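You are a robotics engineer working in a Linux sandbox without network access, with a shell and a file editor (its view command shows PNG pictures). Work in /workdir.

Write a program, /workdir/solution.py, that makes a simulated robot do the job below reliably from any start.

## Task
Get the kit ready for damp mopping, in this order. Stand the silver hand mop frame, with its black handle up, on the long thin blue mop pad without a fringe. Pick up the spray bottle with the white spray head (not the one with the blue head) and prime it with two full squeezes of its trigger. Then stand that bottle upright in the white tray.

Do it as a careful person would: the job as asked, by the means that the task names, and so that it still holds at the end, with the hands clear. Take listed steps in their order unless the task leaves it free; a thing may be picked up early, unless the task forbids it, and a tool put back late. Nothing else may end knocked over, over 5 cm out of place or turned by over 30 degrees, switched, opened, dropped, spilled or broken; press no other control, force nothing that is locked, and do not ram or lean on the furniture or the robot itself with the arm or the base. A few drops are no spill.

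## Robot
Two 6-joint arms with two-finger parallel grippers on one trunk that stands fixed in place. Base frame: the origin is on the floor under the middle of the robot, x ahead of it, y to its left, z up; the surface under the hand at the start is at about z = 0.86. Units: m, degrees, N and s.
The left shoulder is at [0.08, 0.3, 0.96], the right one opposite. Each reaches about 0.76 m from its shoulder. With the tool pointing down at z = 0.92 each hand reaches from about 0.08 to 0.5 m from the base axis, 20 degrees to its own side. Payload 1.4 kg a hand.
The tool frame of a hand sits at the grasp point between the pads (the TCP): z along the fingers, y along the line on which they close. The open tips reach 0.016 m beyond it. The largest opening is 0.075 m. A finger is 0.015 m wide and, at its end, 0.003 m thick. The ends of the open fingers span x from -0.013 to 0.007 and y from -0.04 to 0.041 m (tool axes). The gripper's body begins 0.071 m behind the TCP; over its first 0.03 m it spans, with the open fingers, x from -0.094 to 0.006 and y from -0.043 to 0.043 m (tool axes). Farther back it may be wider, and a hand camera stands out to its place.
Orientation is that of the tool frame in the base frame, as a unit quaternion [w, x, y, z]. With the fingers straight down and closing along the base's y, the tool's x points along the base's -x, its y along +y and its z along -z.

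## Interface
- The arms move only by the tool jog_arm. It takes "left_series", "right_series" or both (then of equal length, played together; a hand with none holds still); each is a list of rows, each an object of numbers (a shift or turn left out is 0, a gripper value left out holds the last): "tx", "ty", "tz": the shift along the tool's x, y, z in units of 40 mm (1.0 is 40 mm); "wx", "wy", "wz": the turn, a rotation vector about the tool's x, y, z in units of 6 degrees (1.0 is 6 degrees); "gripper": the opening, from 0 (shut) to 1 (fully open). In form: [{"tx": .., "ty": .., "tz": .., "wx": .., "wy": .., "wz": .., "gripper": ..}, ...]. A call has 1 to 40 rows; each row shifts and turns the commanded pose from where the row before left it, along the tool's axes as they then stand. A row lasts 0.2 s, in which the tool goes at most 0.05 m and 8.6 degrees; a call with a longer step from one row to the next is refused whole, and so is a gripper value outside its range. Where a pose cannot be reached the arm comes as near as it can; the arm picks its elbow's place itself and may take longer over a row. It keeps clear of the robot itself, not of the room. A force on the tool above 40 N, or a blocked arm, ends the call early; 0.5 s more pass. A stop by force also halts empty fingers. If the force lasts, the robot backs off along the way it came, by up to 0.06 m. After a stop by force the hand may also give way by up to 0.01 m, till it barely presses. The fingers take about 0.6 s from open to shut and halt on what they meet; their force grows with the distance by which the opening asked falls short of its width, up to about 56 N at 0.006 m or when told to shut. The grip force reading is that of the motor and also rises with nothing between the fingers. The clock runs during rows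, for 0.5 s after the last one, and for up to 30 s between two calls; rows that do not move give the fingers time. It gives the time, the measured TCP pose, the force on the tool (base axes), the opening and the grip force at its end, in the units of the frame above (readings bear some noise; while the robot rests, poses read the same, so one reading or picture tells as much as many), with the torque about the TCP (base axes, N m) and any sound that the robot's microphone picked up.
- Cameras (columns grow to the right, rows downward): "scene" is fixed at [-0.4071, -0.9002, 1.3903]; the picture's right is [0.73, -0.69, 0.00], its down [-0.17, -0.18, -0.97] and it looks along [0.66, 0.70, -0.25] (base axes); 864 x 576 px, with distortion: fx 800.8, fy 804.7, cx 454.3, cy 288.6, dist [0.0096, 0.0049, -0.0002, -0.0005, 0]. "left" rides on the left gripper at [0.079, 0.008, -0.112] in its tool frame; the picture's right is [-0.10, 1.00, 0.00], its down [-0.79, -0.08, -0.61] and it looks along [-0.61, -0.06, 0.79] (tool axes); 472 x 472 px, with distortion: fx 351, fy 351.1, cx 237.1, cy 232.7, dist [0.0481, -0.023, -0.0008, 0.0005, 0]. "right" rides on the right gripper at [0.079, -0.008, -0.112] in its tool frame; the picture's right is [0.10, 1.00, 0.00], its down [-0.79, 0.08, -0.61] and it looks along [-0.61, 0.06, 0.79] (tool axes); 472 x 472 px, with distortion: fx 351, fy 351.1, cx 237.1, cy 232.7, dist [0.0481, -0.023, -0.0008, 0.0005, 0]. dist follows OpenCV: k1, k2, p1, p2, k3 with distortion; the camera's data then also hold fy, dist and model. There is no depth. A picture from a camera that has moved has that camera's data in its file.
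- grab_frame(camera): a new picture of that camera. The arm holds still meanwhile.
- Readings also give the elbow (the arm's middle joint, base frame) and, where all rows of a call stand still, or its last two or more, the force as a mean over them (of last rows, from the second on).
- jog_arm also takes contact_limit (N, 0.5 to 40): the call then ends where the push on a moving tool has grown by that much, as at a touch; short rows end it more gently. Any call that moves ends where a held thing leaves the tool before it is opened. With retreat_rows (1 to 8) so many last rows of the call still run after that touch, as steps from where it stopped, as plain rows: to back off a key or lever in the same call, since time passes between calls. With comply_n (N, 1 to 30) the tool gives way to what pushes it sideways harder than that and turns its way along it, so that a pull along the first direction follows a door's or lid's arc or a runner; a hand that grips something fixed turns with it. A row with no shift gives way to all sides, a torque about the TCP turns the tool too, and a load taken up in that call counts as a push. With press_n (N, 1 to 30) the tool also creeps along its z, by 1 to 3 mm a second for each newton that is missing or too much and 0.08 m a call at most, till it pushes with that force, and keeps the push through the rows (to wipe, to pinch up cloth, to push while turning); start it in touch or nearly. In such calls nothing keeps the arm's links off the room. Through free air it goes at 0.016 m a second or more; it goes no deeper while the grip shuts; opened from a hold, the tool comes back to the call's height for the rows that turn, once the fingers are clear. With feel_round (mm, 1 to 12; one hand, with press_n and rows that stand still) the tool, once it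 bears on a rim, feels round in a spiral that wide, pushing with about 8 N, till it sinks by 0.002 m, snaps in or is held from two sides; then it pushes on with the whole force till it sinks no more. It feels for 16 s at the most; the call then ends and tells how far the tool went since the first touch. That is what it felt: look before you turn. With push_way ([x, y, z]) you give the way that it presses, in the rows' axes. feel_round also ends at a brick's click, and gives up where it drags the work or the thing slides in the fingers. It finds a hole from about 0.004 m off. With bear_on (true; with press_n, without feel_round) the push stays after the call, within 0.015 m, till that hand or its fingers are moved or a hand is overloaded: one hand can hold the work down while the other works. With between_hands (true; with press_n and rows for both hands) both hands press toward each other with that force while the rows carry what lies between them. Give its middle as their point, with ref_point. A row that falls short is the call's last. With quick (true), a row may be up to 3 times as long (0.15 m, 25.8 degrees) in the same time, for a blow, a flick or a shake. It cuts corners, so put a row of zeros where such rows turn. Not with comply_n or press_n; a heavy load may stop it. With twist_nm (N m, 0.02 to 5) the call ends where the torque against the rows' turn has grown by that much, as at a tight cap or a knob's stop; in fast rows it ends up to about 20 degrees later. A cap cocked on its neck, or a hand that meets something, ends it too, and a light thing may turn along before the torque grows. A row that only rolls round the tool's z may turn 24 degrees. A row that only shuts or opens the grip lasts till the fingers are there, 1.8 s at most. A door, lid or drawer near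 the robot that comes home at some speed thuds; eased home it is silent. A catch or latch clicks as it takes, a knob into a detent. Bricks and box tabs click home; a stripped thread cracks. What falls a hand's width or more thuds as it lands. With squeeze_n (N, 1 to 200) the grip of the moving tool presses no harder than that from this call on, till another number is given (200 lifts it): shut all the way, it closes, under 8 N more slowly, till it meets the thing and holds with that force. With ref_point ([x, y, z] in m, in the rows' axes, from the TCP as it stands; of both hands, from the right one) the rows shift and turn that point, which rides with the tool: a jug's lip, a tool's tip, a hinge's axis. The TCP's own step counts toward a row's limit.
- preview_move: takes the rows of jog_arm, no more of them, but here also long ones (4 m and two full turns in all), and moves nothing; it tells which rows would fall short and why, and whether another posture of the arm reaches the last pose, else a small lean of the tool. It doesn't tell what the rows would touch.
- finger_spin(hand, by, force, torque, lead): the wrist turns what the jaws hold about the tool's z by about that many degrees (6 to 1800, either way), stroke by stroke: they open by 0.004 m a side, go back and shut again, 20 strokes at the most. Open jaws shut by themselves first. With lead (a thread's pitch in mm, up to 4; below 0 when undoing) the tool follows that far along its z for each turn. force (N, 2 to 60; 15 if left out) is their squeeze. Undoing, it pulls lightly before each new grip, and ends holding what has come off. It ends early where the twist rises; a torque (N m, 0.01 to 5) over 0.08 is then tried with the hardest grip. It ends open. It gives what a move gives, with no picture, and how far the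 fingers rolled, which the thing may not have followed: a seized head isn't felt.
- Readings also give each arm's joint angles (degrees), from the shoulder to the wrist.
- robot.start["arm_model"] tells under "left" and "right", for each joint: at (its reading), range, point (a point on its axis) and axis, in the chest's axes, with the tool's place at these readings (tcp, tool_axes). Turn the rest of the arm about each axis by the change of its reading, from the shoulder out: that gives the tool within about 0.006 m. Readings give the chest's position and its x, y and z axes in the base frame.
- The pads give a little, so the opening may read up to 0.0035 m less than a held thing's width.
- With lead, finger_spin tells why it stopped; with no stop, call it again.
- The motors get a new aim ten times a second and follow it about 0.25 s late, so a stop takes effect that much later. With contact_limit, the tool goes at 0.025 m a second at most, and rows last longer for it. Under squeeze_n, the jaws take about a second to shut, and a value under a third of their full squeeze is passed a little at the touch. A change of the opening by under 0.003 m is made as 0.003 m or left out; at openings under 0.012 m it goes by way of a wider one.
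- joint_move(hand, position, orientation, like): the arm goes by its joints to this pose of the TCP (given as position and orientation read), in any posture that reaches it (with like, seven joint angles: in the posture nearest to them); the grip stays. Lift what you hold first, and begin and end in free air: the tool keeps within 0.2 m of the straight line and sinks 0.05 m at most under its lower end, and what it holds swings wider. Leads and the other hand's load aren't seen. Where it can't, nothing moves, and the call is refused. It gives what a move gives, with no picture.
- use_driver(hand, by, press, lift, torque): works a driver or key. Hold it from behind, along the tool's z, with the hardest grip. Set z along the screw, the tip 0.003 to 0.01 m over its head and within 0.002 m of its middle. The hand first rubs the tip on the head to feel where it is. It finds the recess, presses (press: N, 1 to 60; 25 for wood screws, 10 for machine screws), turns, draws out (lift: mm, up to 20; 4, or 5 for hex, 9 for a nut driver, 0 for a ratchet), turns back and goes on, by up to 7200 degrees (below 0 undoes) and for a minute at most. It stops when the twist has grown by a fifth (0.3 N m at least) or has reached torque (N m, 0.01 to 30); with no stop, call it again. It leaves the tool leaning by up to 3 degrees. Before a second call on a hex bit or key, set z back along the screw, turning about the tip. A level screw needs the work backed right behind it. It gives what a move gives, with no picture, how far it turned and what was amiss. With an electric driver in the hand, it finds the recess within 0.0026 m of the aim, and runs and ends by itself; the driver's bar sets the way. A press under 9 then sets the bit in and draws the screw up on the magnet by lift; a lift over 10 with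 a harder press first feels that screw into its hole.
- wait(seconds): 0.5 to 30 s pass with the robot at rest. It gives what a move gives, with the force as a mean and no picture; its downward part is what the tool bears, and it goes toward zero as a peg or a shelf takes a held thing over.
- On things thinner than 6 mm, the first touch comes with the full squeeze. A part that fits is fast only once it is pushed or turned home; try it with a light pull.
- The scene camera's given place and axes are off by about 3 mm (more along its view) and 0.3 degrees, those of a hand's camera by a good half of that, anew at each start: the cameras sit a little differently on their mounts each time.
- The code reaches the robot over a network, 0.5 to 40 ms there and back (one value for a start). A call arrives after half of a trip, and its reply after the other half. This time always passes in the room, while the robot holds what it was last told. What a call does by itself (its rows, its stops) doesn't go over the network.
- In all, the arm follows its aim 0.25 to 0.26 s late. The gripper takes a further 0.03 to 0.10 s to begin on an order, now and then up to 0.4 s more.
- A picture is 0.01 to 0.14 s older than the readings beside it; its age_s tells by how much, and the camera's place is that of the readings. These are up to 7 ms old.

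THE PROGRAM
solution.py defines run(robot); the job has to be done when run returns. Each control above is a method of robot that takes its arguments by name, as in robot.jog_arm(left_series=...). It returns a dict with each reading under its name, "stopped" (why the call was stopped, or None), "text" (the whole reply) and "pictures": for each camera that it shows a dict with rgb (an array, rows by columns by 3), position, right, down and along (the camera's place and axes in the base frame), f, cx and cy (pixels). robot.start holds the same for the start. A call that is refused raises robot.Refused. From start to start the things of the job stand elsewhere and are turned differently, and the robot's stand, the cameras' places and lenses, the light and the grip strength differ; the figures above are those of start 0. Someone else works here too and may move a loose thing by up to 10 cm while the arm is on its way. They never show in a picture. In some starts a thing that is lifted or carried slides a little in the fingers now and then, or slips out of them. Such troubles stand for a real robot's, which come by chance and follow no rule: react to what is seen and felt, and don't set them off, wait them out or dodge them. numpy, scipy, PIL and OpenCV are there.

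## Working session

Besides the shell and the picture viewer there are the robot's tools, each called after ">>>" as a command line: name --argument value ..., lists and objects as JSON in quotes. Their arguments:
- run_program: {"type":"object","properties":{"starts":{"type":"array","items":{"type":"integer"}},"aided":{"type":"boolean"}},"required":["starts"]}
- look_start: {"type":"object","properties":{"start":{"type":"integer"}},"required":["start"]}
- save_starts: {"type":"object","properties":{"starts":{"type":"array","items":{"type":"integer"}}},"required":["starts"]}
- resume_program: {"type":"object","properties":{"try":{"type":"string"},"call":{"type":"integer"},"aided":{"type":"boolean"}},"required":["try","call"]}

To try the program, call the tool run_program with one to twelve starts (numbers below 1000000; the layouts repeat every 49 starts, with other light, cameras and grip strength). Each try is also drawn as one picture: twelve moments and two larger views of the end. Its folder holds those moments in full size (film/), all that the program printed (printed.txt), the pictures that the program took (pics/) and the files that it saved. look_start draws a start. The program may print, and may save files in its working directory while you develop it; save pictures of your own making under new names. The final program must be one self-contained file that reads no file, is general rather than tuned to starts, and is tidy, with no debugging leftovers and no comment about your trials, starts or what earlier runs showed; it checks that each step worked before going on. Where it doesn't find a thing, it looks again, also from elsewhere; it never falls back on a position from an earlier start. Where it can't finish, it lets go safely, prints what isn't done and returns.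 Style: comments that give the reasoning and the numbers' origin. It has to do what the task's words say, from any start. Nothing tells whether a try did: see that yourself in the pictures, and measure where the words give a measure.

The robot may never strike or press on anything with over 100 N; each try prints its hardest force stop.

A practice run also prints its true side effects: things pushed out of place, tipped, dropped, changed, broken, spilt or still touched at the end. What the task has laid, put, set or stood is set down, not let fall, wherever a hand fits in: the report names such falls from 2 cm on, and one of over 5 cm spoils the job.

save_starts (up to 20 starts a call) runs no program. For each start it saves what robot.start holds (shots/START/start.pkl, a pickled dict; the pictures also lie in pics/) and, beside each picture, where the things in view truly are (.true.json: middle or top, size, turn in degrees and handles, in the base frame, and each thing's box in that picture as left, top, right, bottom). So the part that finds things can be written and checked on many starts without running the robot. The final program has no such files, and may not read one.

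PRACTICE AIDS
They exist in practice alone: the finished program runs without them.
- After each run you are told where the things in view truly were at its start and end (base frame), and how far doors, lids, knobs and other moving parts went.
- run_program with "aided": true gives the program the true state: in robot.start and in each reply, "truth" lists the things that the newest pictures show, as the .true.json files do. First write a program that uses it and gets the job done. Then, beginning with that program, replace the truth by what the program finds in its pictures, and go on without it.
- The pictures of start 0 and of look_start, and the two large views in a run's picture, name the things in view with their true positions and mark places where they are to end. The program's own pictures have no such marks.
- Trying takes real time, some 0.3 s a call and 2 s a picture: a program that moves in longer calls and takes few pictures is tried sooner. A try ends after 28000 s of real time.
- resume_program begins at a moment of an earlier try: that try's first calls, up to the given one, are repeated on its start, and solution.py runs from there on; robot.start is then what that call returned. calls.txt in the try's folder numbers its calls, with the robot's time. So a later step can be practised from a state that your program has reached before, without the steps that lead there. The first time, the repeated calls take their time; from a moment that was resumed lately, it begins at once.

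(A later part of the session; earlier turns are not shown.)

>>> run_program --starts '[243,244,245,246,247,248,249,250,251,252,262,265]' --aided false

```text
start 243: the program ran to its end; ended at 235 s after 133 calls; force stops 0; side effects: none; picture: runs/041_start243/film.png
truly, at the start (base frame, m): hand mop frame middle [0.441, -0.227, 0.902], turned 92.0 degrees; damp mop pad middle [0.6, -0.21, 0.865], its own corners [[0.539, -0.011, 0.865], [0.526, -0.404, 0.865], [0.661, -0.409, 0.865], [0.674, -0.016, 0.865]], 100% lying open; disinfectant spray bottle middle [0.55, 0.11, 0.975], turned -90.0 degrees; trigger middle [0.55, 0.147, 1.094], turned to -0.0 degrees (shut 0.0, open 20.0); soaking tray middle [0.5, 0.436, 0.895], turned 10.0 degrees; glove drawer middle [0.54, -0.457, 0.719], slid to 0.0 (shut 0.0, open 0.4); brush drawer middle [0.54, 0.1, 0.719], slid to 0.0 (shut 0.0, open 0.4); spray head middle [0.55, 0.121, 1.011], turned -90.0 degrees; high absorbency mop pad middle [0.75, 0.37, 0.871], its own corners [[0.673, 0.567, 0.871], [0.687, 0.168, 0.871], [0.827, 0.173, 0.871], [0.813, 0.572, 0.871]], 100% lying open
truly, at the end (base frame, m): hand mop frame middle [0.597, -0.212, 0.912], turned 87.0 degrees; damp mop pad middle [0.599, -0.212, 0.865], its own corners [[0.538, -0.013, 0.865], [0.525, -0.407, 0.865], [0.66, -0.411, 0.865], [0.673, -0.018, 0.865]], 100% lying open; disinfectant spray bottle middle [0.516, 0.409, 0.979], turned 176.0 degrees; trigger middle [0.553, 0.406, 1.098], turned to -0.0 degrees (shut 0.0, open 20.0); soaking tray middle [0.5, 0.436, 0.895], turned 10.0 degrees; spray head middle [0.527, 0.408, 1.015], turned 176.0 degrees
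truly, parts that move: trigger turns from 0 (shut) to 20 (open) degrees: -0 at the start, -0 to 20 on the way, -0 at the end; glove drawer slides from 0 (shut) to 400 (open) mm: 0 at the start, 0 to 0 on the way, 0 at the end; brush drawer slides from 0 (shut) to 400 (open) mm: 0 at the start, 0 to 0 on the way, 0 at the end
Done: the frame stands on the pad, and the primed bottle in the tray.

start 244: the simulator could not run this start; take another

start 245: the program ran to its end; ended at 212 s after 101 calls; force stops 0; side effects: none; picture: runs/041_start245/film.png
truly, at the start (base frame, m): hand mop frame middle [0.382, -0.201, 0.902], turned 92.0 degrees; damp mop pad middle [0.6, -0.26, 0.865], its own corners [[0.539, -0.061, 0.865], [0.526, -0.454, 0.865], [0.661, -0.459, 0.865], [0.674, -0.066, 0.865]], 100% lying open; disinfectant spray bottle middle [0.55, 0.06, 0.975], turned -90.0 degrees; trigger middle [0.55, 0.097, 1.094], turned to -0.0 degrees (shut 0.0, open 20.0); soaking tray middle [0.487, 0.375, 0.895], turned 11.0 degrees; high absorbency mop pad middle [0.75, 0.32, 0.871], its own corners [[0.673, 0.517, 0.871], [0.687, 0.118, 0.871], [0.827, 0.123, 0.871], [0.813, 0.522, 0.871]], 100% lying open; glove drawer middle [0.54, -0.507, 0.719], slid to 0.0 (shut 0.0, open 0.4); brush drawer middle [0.54, 0.05, 0.719], slid to 0.0 (shut 0.0, open 0.4); spray head middle [0.55, 0.071, 1.011], turned -90.0 degrees; pad drawer middle [0.54, 0.607, 0.719], slid to 0.0 (shut 0.0, open 0.4); sponge middle [0.76, -0.55, 0.876]; screw cap middle [0.54, -0.2, 0.495], turned -90.0 degrees
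truly, at the end (base frame, m): hand mop frame middle [0.604, -0.253, 0.912], turned 86.0 degrees; damp mop pad middle [0.597, -0.263, 0.865], its own corners [[0.536, -0.064, 0.865], [0.523, -0.457, 0.865], [0.658, -0.462, 0.865], [0.671, -0.068, 0.865]], 100% lying open; disinfectant spray bottle middle [0.478, 0.381, 0.979], turned 164.0 degrees; trigger middle [0.514, 0.371, 1.098], turned to -0.0 degrees (shut 0.0, open 20.0); soaking tray middle [0.487, 0.375, 0.895], turned 11.0 degrees; spray head middle [0.489, 0.378, 1.015], turned 164.0 degrees
truly, parts that move: trigger turns from 0 (shut) to 20 (open) degrees: -0 at the start, -0 to 20 on the way, -0 at the end; glove drawer slides from 0 (shut) to 400 (open) mm: 0 at the start, 0 to 0 on the way, 0 at the end; brush drawer slides from 0 (shut) to 400 (open) mm: 0 at the start, 0 to 0 on the way, 0 at the end; pad drawer slides from 0 (shut) to 400 (open) mm: 0 at the start, 0 to 0 on the way, 0 at the end
Done: the frame stands on the pad, and the primed bottle in the tray.

start 246: the program ran to its end; ended at 191 s after 101 calls; force stops 0; side effects: none; picture: runs/041_start246/film.png
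truly, at the start (base frame, m): hand mop frame middle [0.47, -0.289, 0.902], turned -97.0 degrees; damp mop pad middle [0.65, -0.31, 0.865], its own corners [[0.589, -0.111, 0.865], [0.576, -0.504, 0.865], [0.711, -0.509, 0.865], [0.724, -0.116, 0.865]], 100% lying open; disinfectant spray bottle middle [0.6, 0.01, 0.975], turned -90.0 degrees; trigger middle [0.6, 0.047, 1.094], turned to -0.0 degrees (shut 0.0, open 20.0); soaking tray middle [0.491, 0.353, 0.895], turned -6.0 degrees; pad drawer middle [0.59, 0.557, 0.719], slid to 0.0 (shut 0.0, open 0.4); brush drawer middle [0.59, 0.0, 0.719], slid to 0.0 (shut 0.0, open 0.4); high absorbency mop pad middle [0.8, 0.27, 0.871], its own corners [[0.723, 0.467, 0.871], [0.737, 0.068, 0.871], [0.877, 0.073, 0.871], [0.863, 0.472, 0.871]], 100% lying open; spray head middle [0.6, 0.021, 1.011], turned -90.0 degrees; glove drawer middle [0.59, -0.557, 0.719], slid to 0.0 (shut 0.0, open 0.4)
truly, at the end (base frame, m): hand mop frame middle [0.658, -0.313, 0.912], turned -93.0 degrees; damp mop pad middle [0.648, -0.311, 0.865], its own corners [[0.586, -0.113, 0.865], [0.575, -0.506, 0.865], [0.71, -0.51, 0.865], [0.721, -0.117, 0.865]], 100% lying open; disinfectant spray bottle middle [0.496, 0.351, 0.979], turned 166.0 degrees; trigger middle [0.532, 0.342, 1.098], turned to -0.0 degrees (shut 0.0, open 20.0); soaking tray middle [0.491, 0.353, 0.895], turned -6.0 degrees; spray head middle [0.507, 0.348, 1.015], turned 166.0 degrees
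truly, parts that move: trigger turns from 0 (shut) to 20 (open) degrees: -0 at the start, -0 to 20 on the way, -0 at the end; pad drawer slides from 0 (shut) to 400 (open) mm: 0 at the start, 0 to 0 on the way, 0 at the end; brush drawer slides from 0 (shut) to 400 (open) mm: 0 at the start, 0 to 0 on the way, 0 at the end; glove drawer slides from 0 (shut) to 400 (open) mm: 0 at the start, 0 to 0 on the way, 0 at the end
Done: the frame stands on the pad, and the primed bottle in the tray.

start 247: the program ran to its end; ended at 242 s after 135 calls; force stops 0; side effects: none; picture: runs/041_start247/film.png
truly, at the start (base frame, m): hand mop frame middle [0.44, -0.36, 0.902], turned -90.0 degrees; damp mop pad middle [0.6, -0.36, 0.865], its own corners [[0.539, -0.161, 0.865], [0.526, -0.554, 0.865], [0.661, -0.559, 0.865], [0.674, -0.166, 0.865]], 100% lying open; disinfectant spray bottle middle [0.55, -0.04, 0.975], turned -90.0 degrees; trigger middle [0.55, -0.003, 1.094], turned to -0.0 degrees (shut 0.0, open 20.0); soaking tray middle [0.457, 0.298, 0.895], turned -170.0 degrees; pad drawer middle [0.54, 0.507, 0.719], slid to 0.0 (shut 0.0, open 0.4); glove drawer middle [0.54, -0.607, 0.719], slid to 0.0 (shut 0.0, open 0.4); high absorbency mop pad middle [0.75, 0.22, 0.871], its own corners [[0.673, 0.417, 0.871], [0.687, 0.018, 0.871], [0.827, 0.023, 0.871], [0.813, 0.422, 0.871]], 100% lying open; brush drawer middle [0.54, -0.05, 0.719], slid to 0.0 (shut 0.0, open 0.4); spray head middle [0.55, -0.029, 1.011], turned -90.0 degrees
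truly, at the end (base frame, m): hand mop frame middle [0.607, -0.363, 0.912], turned -92.0 degrees; damp mop pad middle [0.603, -0.36, 0.865], its own corners [[0.545, -0.161, 0.865], [0.527, -0.554, 0.865], [0.662, -0.56, 0.865], [0.68, -0.167, 0.865]], 100% lying open; disinfectant spray bottle middle [0.449, 0.306, 0.979], turned 166.0 degrees; trigger middle [0.485, 0.297, 1.098], turned to -0.0 degrees (shut 0.0, open 20.0); soaking tray middle [0.457, 0.298, 0.895], turned -170.0 degrees; spray head middle [0.46, 0.303, 1.015], turned 166.0 degrees
truly, parts that move: trigger turns from 0 (shut) to 20 (open) degrees: -0 at the start, -0 to 20 on the way, -0 at the end; pad drawer slides from 0 (shut) to 400 (open) mm: 0 at the start, 0 to 0 on the way, 0 at the end; glove drawer slides from 0 (shut) to 400 (open) mm: 0 at the start, 0 to 0 on the way, 0 at the end; brush drawer slides from 0 (shut) to 400 (open) mm: 0 at the start, 0 to 0 on the way, 0 at the end
Looking again, since stopped in row 15 (right hand): the held thing left the tool; the commanded pose is now the measured one
Done: the frame stands on the pad, and the primed bottle in the tray.

start 248: the program ran to its end; ended at 180 s after 92 calls; force stops 0; side effects: none; picture: runs/041_start248/film.png
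truly, at the start (base frame, m): hand mop frame middle [0.389, -0.468, 0.902], turned 83.0 degrees; damp mop pad middle [0.6, -0.36, 0.865], its own corners [[0.539, -0.161, 0.865], [0.526, -0.554, 0.865], [0.661, -0.559, 0.865], [0.674, -0.166, 0.865]], 100% lying open; disinfectant spray bottle middle [0.55, -0.04, 0.975], turned -90.0 degrees; trigger middle [0.55, -0.003, 1.094], turned to -0.0 degrees (shut 0.0, open 20.0); soaking tray middle [0.514, 0.296, 0.895], turned 180.0 degrees; glove drawer middle [0.54, -0.607, 0.719], slid to 0.0 (shut 0.0, open 0.4); pad drawer middle [0.54, 0.507, 0.719], slid to 0.0 (shut 0.0, open 0.4); high absorbency mop pad middle [0.75, 0.22, 0.871], its own corners [[0.673, 0.417, 0.871], [0.687, 0.018, 0.871], [0.827, 0.023, 0.871], [0.813, 0.422, 0.871]], 100% lying open
truly, at the end (base frame, m): hand mop frame middle [0.591, -0.365, 0.912], turned 88.0 degrees; damp mop pad middle [0.596, -0.361, 0.865], its own corners [[0.533, -0.162, 0.865], [0.524, -0.556, 0.865], [0.659, -0.559, 0.865], [0.668, -0.166, 0.865]], 100% lying open; disinfectant spray bottle middle [0.512, 0.289, 0.979], turned 164.0 degrees; trigger middle [0.548, 0.279, 1.098], turned to -0.0 degrees (shut 0.0, open 20.0); soaking tray middle [0.514, 0.296, 0.895], turned 179.0 degrees; spray head middle [0.523, 0.286, 1.015], turned 164.0 degrees
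truly, parts that move: trigger turns from 0 (shut) to 20 (open) degrees: -0 at the start, -0 to 20 on the way, -0 at the end; glove drawer slides from 0 (shut) to 400 (open) mm: 0 at the start, 0 to 0 on the way, 0 at the end; pad drawer slides from 0 (shut) to 400 (open) mm: 0 at the start, 0 to 0 on the way, 0 at the end; brush drawer slides from 0 (shut) to 400 (open) mm: 0 at the start, 0 to 0 on the way, 0 at the end; trigger turns from 0 (shut) to 20 (open) degrees: -0 at the start, -0 to -0 on the way, -0 at the end; trigger turns from 0 (shut) to 20 (open) degrees: -0 at the start, -0 to -0 on the way, -0 at the end
Done: the frame stands on the pad, and the primed bottle in the tray.

start 249: the program ran to its end; ended at 190 s after 102 calls; force stops 0; side effects: none; picture: runs/041_start249/film.png
truly, at the start (base frame, m): hand mop frame middle [0.386, -0.266, 0.902], turned 94.0 degrees; damp mop pad middle [0.6, -0.26, 0.865], its own corners [[0.539, -0.061, 0.865], [0.526, -0.454, 0.865], [0.661, -0.459, 0.865], [0.674, -0.066, 0.865]], 100% lying open; disinfectant spray bottle middle [0.55, 0.06, 0.975], turned -90.0 degrees; trigger middle [0.55, 0.097, 1.094], turned to -0.0 degrees (shut 0.0, open 20.0); soaking tray middle [0.486, 0.364, 0.895], turned 173.0 degrees; brush drawer middle [0.54, 0.05, 0.719], slid to 0.0 (shut 0.0, open 0.4); high absorbency mop pad middle [0.75, 0.32, 0.871], its own corners [[0.673, 0.517, 0.871], [0.687, 0.118, 0.871], [0.827, 0.123, 0.871], [0.813, 0.522, 0.871]], 100% lying open; spray head middle [0.55, 0.071, 1.011], turned -90.0 degrees; sponge middle [0.76, -0.55, 0.876]; pad drawer middle [0.54, 0.607, 0.719], slid to 0.0 (shut 0.0, open 0.4)
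truly, at the end (base frame, m): hand mop frame middle [0.604, -0.256, 0.912], turned 89.0 degrees; damp mop pad middle [0.6, -0.259, 0.865], its own corners [[0.539, -0.06, 0.865], [0.525, -0.453, 0.865], [0.66, -0.458, 0.865], [0.674, -0.065, 0.865]], 100% lying open; disinfectant spray bottle middle [0.486, 0.372, 0.979], turned 166.0 degrees; trigger middle [0.522, 0.363, 1.098], turned to -0.0 degrees (shut 0.0, open 20.0); soaking tray middle [0.486, 0.364, 0.895], turned 173.0 degrees; spray head middle [0.496, 0.37, 1.015], turned 166.0 degrees
truly, parts that move: trigger turns from 0 (shut) to 20 (open) degrees: -0 at the start, -0 to 20 on the way, -0 at the end; brush drawer slides from 0 (shut) to 400 (open) mm: 0 at the start, 0 to 0 on the way, 0 at the end; pad drawer slides from 0 (shut) to 400 (open) mm: 0 at the start, 0 to 0 on the way, 0 at the end; glove drawer slides from 0 (shut) to 400 (open) mm: 0 at the start, 0 to 0 on the way, 0 at the end
Done: the frame stands on the pad, and the primed bottle in the tray.

start 250: the program ran to its end; ended at 229 s after 129 calls; force stops 0; side effects: none; picture: runs/041_start250/film.png
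truly, at the start (base frame, m): hand mop frame middle [0.416, -0.169, 0.902], turned -82.0 degrees; damp mop pad middle [0.6, -0.21, 0.865], its own corners [[0.539, -0.011, 0.865], [0.526, -0.404, 0.865], [0.661, -0.409, 0.865], [0.674, -0.016, 0.865]], 100% lying open; disinfectant spray bottle middle [0.55, 0.11, 0.975], turned -90.0 degrees; trigger middle [0.55, 0.147, 1.094], turned to -0.0 degrees (shut 0.0, open 20.0); soaking tray middle [0.444, 0.367, 0.895], turned -178.0 degrees; brush drawer middle [0.54, 0.1, 0.719], slid to 0.0 (shut 0.0, open 0.4); glove drawer middle [0.54, -0.457, 0.719], slid to 0.0 (shut 0.0, open 0.4); spray head middle [0.55, 0.121, 1.011], turned -90.0 degrees; high absorbency mop pad middle [0.75, 0.37, 0.871], its own corners [[0.673, 0.567, 0.871], [0.687, 0.168, 0.871], [0.827, 0.173, 0.871], [0.813, 0.572, 0.871]], 100% lying open
truly, at the end (base frame, m): hand mop frame middle [0.601, -0.209, 0.912], turned -92.0 degrees; damp mop pad middle [0.6, -0.21, 0.865], its own corners [[0.539, -0.011, 0.865], [0.526, -0.404, 0.865], [0.661, -0.409, 0.865], [0.674, -0.016, 0.865]], 100% lying open; disinfectant spray bottle middle [0.458, 0.354, 0.979], turned 167.0 degrees; trigger middle [0.494, 0.346, 1.098], turned to -0.0 degrees (shut 0.0, open 20.0); soaking tray middle [0.444, 0.367, 0.895], turned -178.0 degrees; spray head middle [0.468, 0.352, 1.015], turned 167.0 degrees
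truly, parts that move: trigger turns from 0 (shut) to 20 (open) degrees: -0 at the start, -0 to 20 on the way, -0 at the end; brush drawer slides from 0 (shut) to 400 (open) mm: 0 at the start, 0 to 0 on the way, 0 at the end; glove drawer slides from 0 (shut) to 400 (open) mm: 0 at the start, 0 to 0 on the way, 0 at the end; trigger turns from 0 (shut) to 20 (open) degrees: -0 at the start, -0 to -0 on the way, -0 at the end; trigger turns from 0 (shut) to 20 (open) degrees: -0 at the start, -0 to -0 on the way, -0 at the end
Done: the frame stands on the pad, and the primed bottle in the tray.

start 251: the program ran to its end; ended at 274 s after 145 calls; force stops 0; side effects: none; picture: runs/041_start251/film.png
truly, at the start (base frame, m): hand mop frame middle [0.464, -0.338, 0.902], turned -96.0 degrees; damp mop pad middle [0.65, -0.31, 0.865], its own corners [[0.589, -0.111, 0.865], [0.576, -0.504, 0.865], [0.711, -0.509, 0.865], [0.724, -0.116, 0.865]], 100% lying open; disinfectant spray bottle middle [0.6, 0.01, 0.975], turned -90.0 degrees; trigger middle [0.6, 0.047, 1.094], turned to -0.0 degrees (shut 0.0, open 20.0); soaking tray middle [0.502, 0.32, 0.895], turned -14.0 degrees; high absorbency mop pad middle [0.8, 0.27, 0.871], its own corners [[0.723, 0.467, 0.871], [0.737, 0.068, 0.871], [0.877, 0.073, 0.871], [0.863, 0.472, 0.871]], 100% lying open; pad drawer middle [0.59, 0.557, 0.719], slid to 0.0 (shut 0.0, open 0.4); glove drawer middle [0.59, -0.557, 0.719], slid to 0.0 (shut 0.0, open 0.4); brush drawer middle [0.59, 0.0, 0.719], slid to 0.0 (shut 0.0, open 0.4); spray head middle [0.6, 0.021, 1.011], turned -90.0 degrees
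truly, at the end (base frame, m): hand mop frame middle [0.656, -0.32, 0.912], turned -90.0 degrees; damp mop pad middle [0.647, -0.311, 0.865], its own corners [[0.584, -0.113, 0.865], [0.575, -0.507, 0.865], [0.71, -0.51, 0.865], [0.719, -0.116, 0.865]], 100% lying open; disinfectant spray bottle middle [0.499, 0.303, 0.979], turned 166.0 degrees; trigger middle [0.535, 0.295, 1.098], turned to -0.0 degrees (shut 0.0, open 20.0); soaking tray middle [0.502, 0.32, 0.895], turned -14.0 degrees; spray head middle [0.51, 0.301, 1.015], turned 166.0 degrees
truly, parts that move: trigger turns from 0 (shut) to 20 (open) degrees: -0 at the start, -0 to 20 on the way, -0 at the end; pad drawer slides from 0 (shut) to 400 (open) mm: 0 at the start, 0 to 0 on the way, 0 at the end; glove drawer slides from 0 (shut) to 400 (open) mm: 0 at the start, 0 to 0 on the way, 0 at the end; brush drawer slides from 0 (shut) to 400 (open) mm: 0 at the start, 0 to 0 on the way, 0 at the end; trigger turns from 0 (shut) to 20 (open) degrees: -0 at the start, -0 to -0 on the way, -0 at the end; trigger turns from 0 (shut) to 20 (open) degrees: -0 at the start, -0 to -0 on the way, -0 at the end
Done: the frame stands on the pad, and the primed bottle in the tray.

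start 252: the program ran to its end; ended at 196 s after 104 calls; force stops 0; side effects: none; picture: runs/041_start252/film.png
truly, at the start (base frame, m): hand mop frame middle [0.426, -0.391, 0.902], turned 89.0 degrees; damp mop pad middle [0.65, -0.31, 0.865], its own corners [[0.589, -0.111, 0.865], [0.576, -0.504, 0.865], [0.711, -0.509, 0.865], [0.724, -0.116, 0.865]], 100% lying open; disinfectant spray bottle middle [0.6, 0.01, 0.975], turned -90.0 degrees; trigger middle [0.6, 0.047, 1.094], turned to -0.0 degrees (shut 0.0, open 20.0); soaking tray middle [0.517, 0.331, 0.895], turned 174.0 degrees; glove drawer middle [0.59, -0.557, 0.719], slid to 0.0 (shut 0.0, open 0.4); pad drawer middle [0.59, 0.557, 0.719], slid to 0.0 (shut 0.0, open 0.4); brush drawer middle [0.59, 0.0, 0.719], slid to 0.0 (shut 0.0, open 0.4)
truly, at the end (base frame, m): hand mop frame middle [0.642, -0.296, 0.912], turned 87.0 degrees; damp mop pad middle [0.651, -0.31, 0.865], its own corners [[0.59, -0.111, 0.865], [0.576, -0.505, 0.865], [0.711, -0.509, 0.865], [0.725, -0.116, 0.865]], 100% lying open; disinfectant spray bottle middle [0.509, 0.337, 0.979], turned 164.0 degrees; trigger middle [0.545, 0.327, 1.098], turned to -0.0 degrees (shut 0.0, open 20.0); soaking tray middle [0.517, 0.331, 0.895], turned 175.0 degrees; spray head middle [0.52, 0.334, 1.015], turned 164.0 degrees
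truly, parts that move: trigger turns from 0 (shut) to 20 (open) degrees: -0 at the start, -0 to 20 on the way, -0 at the end; glove drawer slides from 0 (shut) to 400 (open) mm: 0 at the start, 0 to 0 on the way, 0 at the end; pad drawer slides from 0 (shut) to 400 (open) mm: 0 at the start, 0 to 0 on the way, 0 at the end; brush drawer slides from 0 (shut) to 400 (open) mm: 0 at the start, 0 to 0 on the way, 0 at the end
Done: the frame stands on the pad, and the primed bottle in the tray.

start 262: the program ran to its end; ended at 177 s after 91 calls; force stops 0; side effects: none; picture: runs/041_start262/film.png
truly, at the start (base frame, m): hand mop frame middle [0.425, -0.374, 0.902], turned 80.0 degrees; damp mop pad middle [0.6, -0.36, 0.865], its own corners [[0.539, -0.161, 0.865], [0.526, -0.554, 0.865], [0.661, -0.559, 0.865], [0.674, -0.166, 0.865]], 100% lying open; disinfectant spray bottle middle [0.55, -0.04, 0.975], turned -90.0 degrees; trigger middle [0.55, -0.003, 1.094], turned to -0.0 degrees (shut 0.0, open 20.0); soaking tray middle [0.47, 0.239, 0.895], turned 5.0 degrees; pad drawer middle [0.54, 0.507, 0.719], slid to 0.0 (shut 0.0, open 0.4); glove drawer middle [0.54, -0.607, 0.719], slid to 0.0 (shut 0.0, open 0.4); high absorbency mop pad middle [0.75, 0.22, 0.871], its own corners [[0.673, 0.417, 0.871], [0.687, 0.018, 0.871], [0.827, 0.023, 0.871], [0.813, 0.422, 0.871]], 100% lying open; brush drawer middle [0.54, -0.05, 0.719], slid to 0.0 (shut 0.0, open 0.4); spray head middle [0.55, -0.029, 1.011], turned -90.0 degrees
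truly, at the end (base frame, m): hand mop frame middle [0.605, -0.356, 0.912], turned 90.0 degrees; damp mop pad middle [0.6, -0.361, 0.865], its own corners [[0.54, -0.162, 0.865], [0.526, -0.556, 0.865], [0.661, -0.56, 0.865], [0.675, -0.167, 0.865]], 100% lying open; disinfectant spray bottle middle [0.475, 0.241, 0.979], turned 151.0 degrees; trigger middle [0.507, 0.224, 1.098], turned to -0.0 degrees (shut 0.0, open 20.0); soaking tray middle [0.47, 0.239, 0.895], turned 5.0 degrees; spray head middle [0.485, 0.236, 1.015], turned 151.0 degrees
truly, parts that move: trigger turns from 0 (shut) to 20 (open) degrees: -0 at the start, -0 to 20 on the way, -0 at the end; pad drawer slides from 0 (shut) to 400 (open) mm: 0 at the start, 0 to 0 on the way, 0 at the end; glove drawer slides from 0 (shut) to 400 (open) mm: 0 at the start, 0 to 0 on the way, 0 at the end; brush drawer slides from 0 (shut) to 400 (open) mm: 0 at the start, 0 to 0 on the way, 0 at the end
Done: the frame stands on the pad, and the primed bottle in the tray.

start 265: the program ran to its end; ended at 189 s after 94 calls; force stops 0; side effects: none; picture: runs/041_start265/film.png
truly, at the start (base frame, m): hand mop frame middle [0.424, -0.269, 0.902], turned 77.0 degrees; damp mop pad middle [0.6, -0.26, 0.865], its own corners [[0.539, -0.061, 0.865], [0.526, -0.454, 0.865], [0.661, -0.459, 0.865], [0.674, -0.066, 0.865]], 100% lying open; disinfectant spray bottle middle [0.55, 0.06, 0.975], turned -90.0 degrees; trigger middle [0.55, 0.097, 1.094], turned to -0.0 degrees (shut 0.0, open 20.0); soaking tray middle [0.452, 0.364, 0.895], turned -173.0 degrees; glove drawer middle [0.54, -0.507, 0.719], slid to 0.0 (shut 0.0, open 0.4); high absorbency mop pad middle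 [0.75, 0.32, 0.871], its own corners [[0.673, 0.517, 0.871], [0.687, 0.118, 0.871], [0.827, 0.123, 0.871], [0.813, 0.522, 0.871]], 100% lying open; spray head middle [0.55, 0.071, 1.011], turned -90.0 degrees; sponge middle [0.76, -0.55, 0.876]
truly, at the end (base frame, m): hand mop frame middle [0.594, -0.253, 0.912], turned 89.0 degrees; damp mop pad middle [0.6, -0.26, 0.865], its own corners [[0.539, -0.061, 0.865], [0.526, -0.454, 0.865], [0.661, -0.459, 0.865], [0.674, -0.066, 0.865]], 100% lying open; disinfectant spray bottle middle [0.453, 0.365, 0.979], turned 164.0 degrees; trigger middle [0.489, 0.355, 1.098], turned to -0.0 degrees (shut 0.0, open 20.0); soaking tray middle [0.452, 0.364, 0.895], turned -173.0 degrees; spray head middle [0.464, 0.362, 1.015], turned 164.0 degrees
truly, parts that move: trigger turns from 0 (shut) to 20 (open) degrees: -0 at the start, -0 to 20 on the way, -0 at the end; glove drawer slides from 0 (shut) to 400 (open) mm: 0 at the start, 0 to 0 on the way, 0 at the end; brush drawer slides from 0 (shut) to 400 (open) mm: 0 at the start, 0 to 0 on the way, 0 at the end
Done: the frame stands on the pad, and the primed bottle in the tray.
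```

>>> run_program --starts '[159,208,257,306,355,404]' --aided false

```text
start 159: the simulator could not run this start; take another

start 208: the program ran to its end; ended at 174 s after 94 calls; force stops 0; side effects: none; picture: runs/042_start208/film.png
truly, at the start (base frame, m): hand mop frame middle [0.407, -0.371, 0.902], turned -100.0 degrees; damp mop pad middle [0.6, -0.36, 0.865], its own corners [[0.539, -0.161, 0.865], [0.526, -0.554, 0.865], [0.661, -0.559, 0.865], [0.674, -0.166, 0.865]], 100% lying open; disinfectant spray bottle middle [0.55, -0.04, 0.975], turned -90.0 degrees; trigger middle [0.55, -0.003, 1.094], turned to -0.0 degrees (shut 0.0, open 20.0); soaking tray middle [0.51, 0.241, 0.895], turned -174.0 degrees; glove drawer middle [0.54, -0.607, 0.719], slid to 0.0 (shut 0.0, open 0.4); pad drawer middle [0.54, 0.507, 0.719], slid to 0.0 (shut 0.0, open 0.4)
truly, at the end (base frame, m): hand mop frame middle [0.61, -0.369, 0.912], turned -92.0 degrees; damp mop pad middle [0.6, -0.36, 0.865], its own corners [[0.539, -0.161, 0.865], [0.526, -0.554, 0.865], [0.661, -0.559, 0.865], [0.674, -0.166, 0.865]], 100% lying open; disinfectant spray bottle middle [0.514, 0.217, 0.979], turned -164.0 degrees; trigger middle [0.55, 0.228, 1.098], turned to -0.0 degrees (shut 0.0, open 20.0); soaking tray middle [0.51, 0.241, 0.895], turned -174.0 degrees; spray head middle [0.525, 0.22, 1.015], turned -164.0 degrees
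truly, parts that move: trigger turns from 0 (shut) to 20 (open) degrees: -0 at the start, -0 to 20 on the way, -0 at the end; glove drawer slides from 0 (shut) to 400 (open) mm: 0 at the start, 0 to 0 on the way, 0 at the end; pad drawer slides from 0 (shut) to 400 (open) mm: 0 at the start, 0 to 0 on the way, 0 at the end; brush drawer slides from 0 (shut) to 400 (open) mm: 0 at the start, 0 to 0 on the way, 0 at the end; trigger turns from 0 (shut) to 20 (open) degrees: -0 at the start, -0 to -0 on the way, -0 at the end; trigger turns from 0 (shut) to 20 (open) degrees: -0 at the start, -0 to -0 on the way, -0 at the end
Done: the frame stands on the pad, and the primed bottle in the tray.

start 257: the simulator could not run this start; take another

start 306: the program ran to its end; ended at 172 s after 85 calls; force stops 0; side effects: none; picture: runs/042_start306/film.png
truly, at the start (base frame, m): hand mop frame middle [0.406, -0.371, 0.902], turned -100.0 degrees; damp mop pad middle [0.6, -0.36, 0.865], its own corners [[0.539, -0.161, 0.865], [0.526, -0.554, 0.865], [0.661, -0.559, 0.865], [0.674, -0.166, 0.865]], 100% lying open; disinfectant spray bottle middle [0.55, -0.04, 0.975], turned -90.0 degrees; trigger middle [0.55, -0.003, 1.094], turned to -0.0 degrees (shut 0.0, open 20.0); soaking tray middle [0.51, 0.241, 0.895], turned -174.0 degrees; high absorbency mop pad middle [0.75, 0.22, 0.871], its own corners [[0.673, 0.417, 0.871], [0.687, 0.018, 0.871], [0.827, 0.023, 0.871], [0.813, 0.422, 0.871]], 100% lying open; glove drawer middle [0.54, -0.607, 0.719], slid to 0.0 (shut 0.0, open 0.4); brush drawer middle [0.54, -0.05, 0.719], slid to 0.0 (shut 0.0, open 0.4); measuring jug middle [0.72, 0.63, 0.932], turned 110.0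 degrees; spray head middle [0.55, -0.029, 1.011], turned -90.0 degrees
truly, at the end (base frame, m): hand mop frame middle [0.597, -0.371, 0.912], turned -92.0 degrees; damp mop pad middle [0.6, -0.36, 0.865], its own corners [[0.539, -0.161, 0.865], [0.526, -0.554, 0.865], [0.661, -0.559, 0.865], [0.674, -0.165, 0.865]], 100% lying open; disinfectant spray bottle middle [0.502, 0.242, 0.979], turned 152.0 degrees; trigger middle [0.535, 0.225, 1.098], turned to -0.0 degrees (shut 0.0, open 20.0); soaking tray middle [0.51, 0.241, 0.895], turned -174.0 degrees; spray head middle [0.512, 0.237, 1.015], turned 152.0 degrees
truly, parts that move: trigger turns from 0 (shut) to 20 (open) degrees: -0 at the start, -0 to 20 on the way, -0 at the end; glove drawer slides from 0 (shut) to 400 (open) mm: 0 at the start, 0 to 0 on the way, 0 at the end; brush drawer slides from 0 (shut) to 400 (open) mm: 0 at the start, 0 to 0 on the way, 0 at the end
Done: the frame stands on the pad, and the primed bottle in the tray.

start 355: the program ran to its end; ended at 174 s after 92 calls; force stops 0; side effects: none; picture: runs/042_start355/film.png
truly, at the start (base frame, m): hand mop frame middle [0.403, -0.368, 0.902], turned -102.0 degrees; damp mop pad middle [0.6, -0.36, 0.865], its own corners [[0.539, -0.162, 0.865], [0.526, -0.554, 0.865], [0.661, -0.559, 0.865], [0.674, -0.166, 0.865]], 100% lying open; disinfectant spray bottle middle [0.55, -0.04, 0.975], turned -90.0 degrees; trigger middle [0.55, -0.003, 1.094], turned to -0.0 degrees (shut 0.0, open 20.0); soaking tray middle [0.51, 0.241, 0.895], turned -174.0 degrees; glove drawer middle [0.54, -0.607, 0.719], slid to 0.0 (shut 0.0, open 0.4); pad drawer middle [0.54, 0.507, 0.719], slid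 to 0.0 (shut 0.0, open 0.4)
truly, at the end (base frame, m): hand mop frame middle [0.595, -0.355, 0.912], turned -90.0 degrees; damp mop pad middle [0.6, -0.36, 0.865], its own corners [[0.539, -0.162, 0.865], [0.526, -0.555, 0.865], [0.661, -0.559, 0.865], [0.674, -0.166, 0.865]], 100% lying open; disinfectant spray bottle middle [0.507, 0.254, 0.979], turned 152.0 degrees; trigger middle [0.54, 0.236, 1.098], turned to -0.0 degrees (shut 0.0, open 20.0); soaking tray middle [0.51, 0.241, 0.895], turned -174.0 degrees; spray head middle [0.517, 0.248, 1.015], turned 152.0 degrees
truly, parts that move: trigger turns from 0 (shut) to 20 (open) degrees: -0 at the start, -0 to 20 on the way, -0 at the end; glove drawer slides from 0 (shut) to 400 (open) mm: 0 at the start, 0 to 0 on the way, 0 at the end; pad drawer slides from 0 (shut) to 400 (open) mm: 0 at the start, 0 to 0 on the way, 0 at the end; brush drawer slides from 0 (shut) to 400 (open) mm: 0 at the start, 0 to 0 on the way, 0 at the end
Done: the frame stands on the pad, and the primed bottle in the tray.

start 404: the program ran to its end; ended at 181 s after 95 calls; force stops 0; side effects: none; picture: runs/042_start404/film.png
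truly, at the start (base frame, m): hand mop frame middle [0.408, -0.37, 0.902], turned -100.0 degrees; damp mop pad middle [0.6, -0.36, 0.865], its own corners [[0.539, -0.161, 0.865], [0.526, -0.554, 0.865], [0.661, -0.559, 0.865], [0.674, -0.166, 0.865]], 100% lying open; disinfectant spray bottle middle [0.55, -0.04, 0.975], turned -90.0 degrees; trigger middle [0.55, -0.003, 1.094], turned to -0.0 degrees (shut 0.0, open 20.0); soaking tray middle [0.51, 0.241, 0.895], turned -174.0 degrees; high absorbency mop pad middle [0.75, 0.22, 0.871], its own corners [[0.673, 0.417, 0.871], [0.687, 0.018, 0.871], [0.827, 0.023, 0.871], [0.813, 0.422, 0.871]], 100% lying open; glove drawer middle [0.54, -0.607, 0.719], slid to 0.0 (shut 0.0, open 0.4); brush drawer middle [0.54, -0.05, 0.719], slid to 0.0 (shut 0.0, open 0.4); measuring jug middle [0.72, 0.63, 0.932], turned 110.0 degrees; spray head middle [0.55, -0.029, 1.011], turned -90.0 degrees
truly, at the end (base frame, m): hand mop frame middle [0.594, -0.356, 0.912], turned -91.0 degrees; damp mop pad middle [0.6, -0.36, 0.865], its own corners [[0.539, -0.161, 0.865], [0.526, -0.554, 0.865], [0.661, -0.559, 0.865], [0.674, -0.165, 0.865]], 100% lying open; disinfectant spray bottle middle [0.503, 0.224, 0.979], turned 152.0 degrees; trigger middle [0.536, 0.206, 1.098], turned to -0.0 degrees (shut 0.0, open 20.0); soaking tray middle [0.51, 0.241, 0.895], turned -174.0 degrees; spray head middle [0.513, 0.219, 1.015], turned 152.0 degrees
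truly, parts that move: trigger turns from 0 (shut) to 20 (open) degrees: -0 at the start, -0 to 20 on the way, -0 at the end; glove drawer slides from 0 (shut) to 400 (open) mm: 0 at the start, 0 to 0 on the way, 0 at the end; brush drawer slides from 0 (shut) to 400 (open) mm: 0 at the start, 0 to 0 on the way, 0 at the end
Done: the frame stands on the pad, and the primed bottle in the tray.
```

```bash
cd /workdir && grep joint_move runs/041_start247/calls.txt; cmp solution.py work/solution_v2.py && echo same; grep -c "" solution.py; grep -nE "^import|^from|open\(|truth|pickle" solution.py; grep -l "Looking again\|Priming:\|While clearing\|Not done" runs/039_*/printed.txt runs/040_*/printed.txt runs/041_*/printed.txt
```

```text
26 49.1 s joint_move
same
1213
8:import collections
9:import itertools
10:import math
12:import cv2
13:import numpy as np
14:from scipy.spatial import ConvexHull
15:from scipy.spatial.transform import Rotation
runs/039_start225/printed.txt
runs/040_start234/printed.txt
runs/041_start247/printed.txt
```

View /workdir/runs/042_start208/film.png

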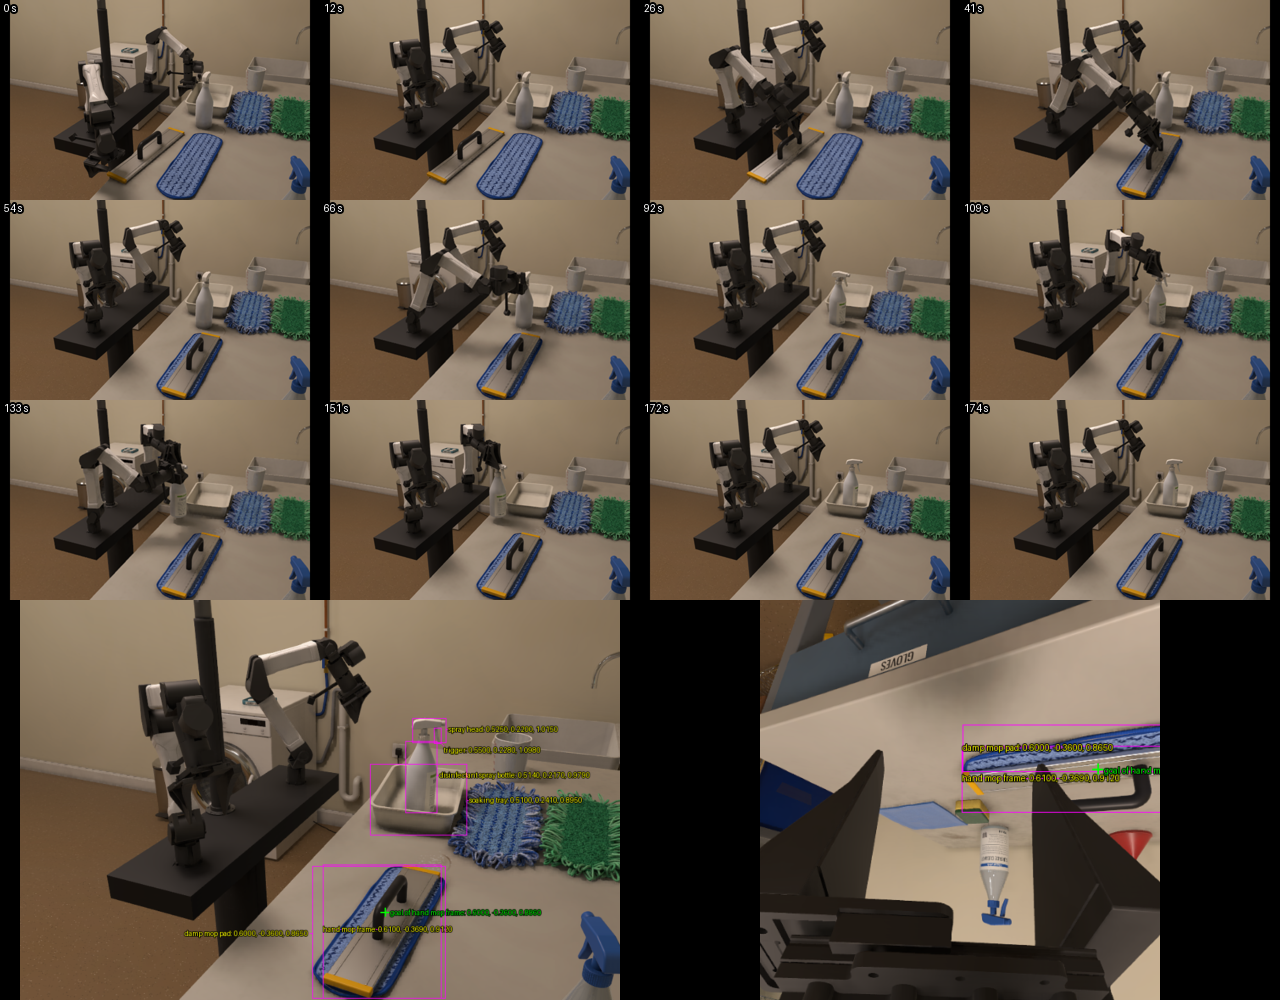

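```bash
cd /workdir && cmp solution.py runs/042_start404/solution.py && echo "solution.py is the version that was tried"; grep -n "#" solution.py | grep -iE "run |runs|trial|try |tried|start [0-9]|earlier"
```

```text
solution.py is the version that was tried
311:        # All edges run the same way round, so that inside and outside can be told apart.
```

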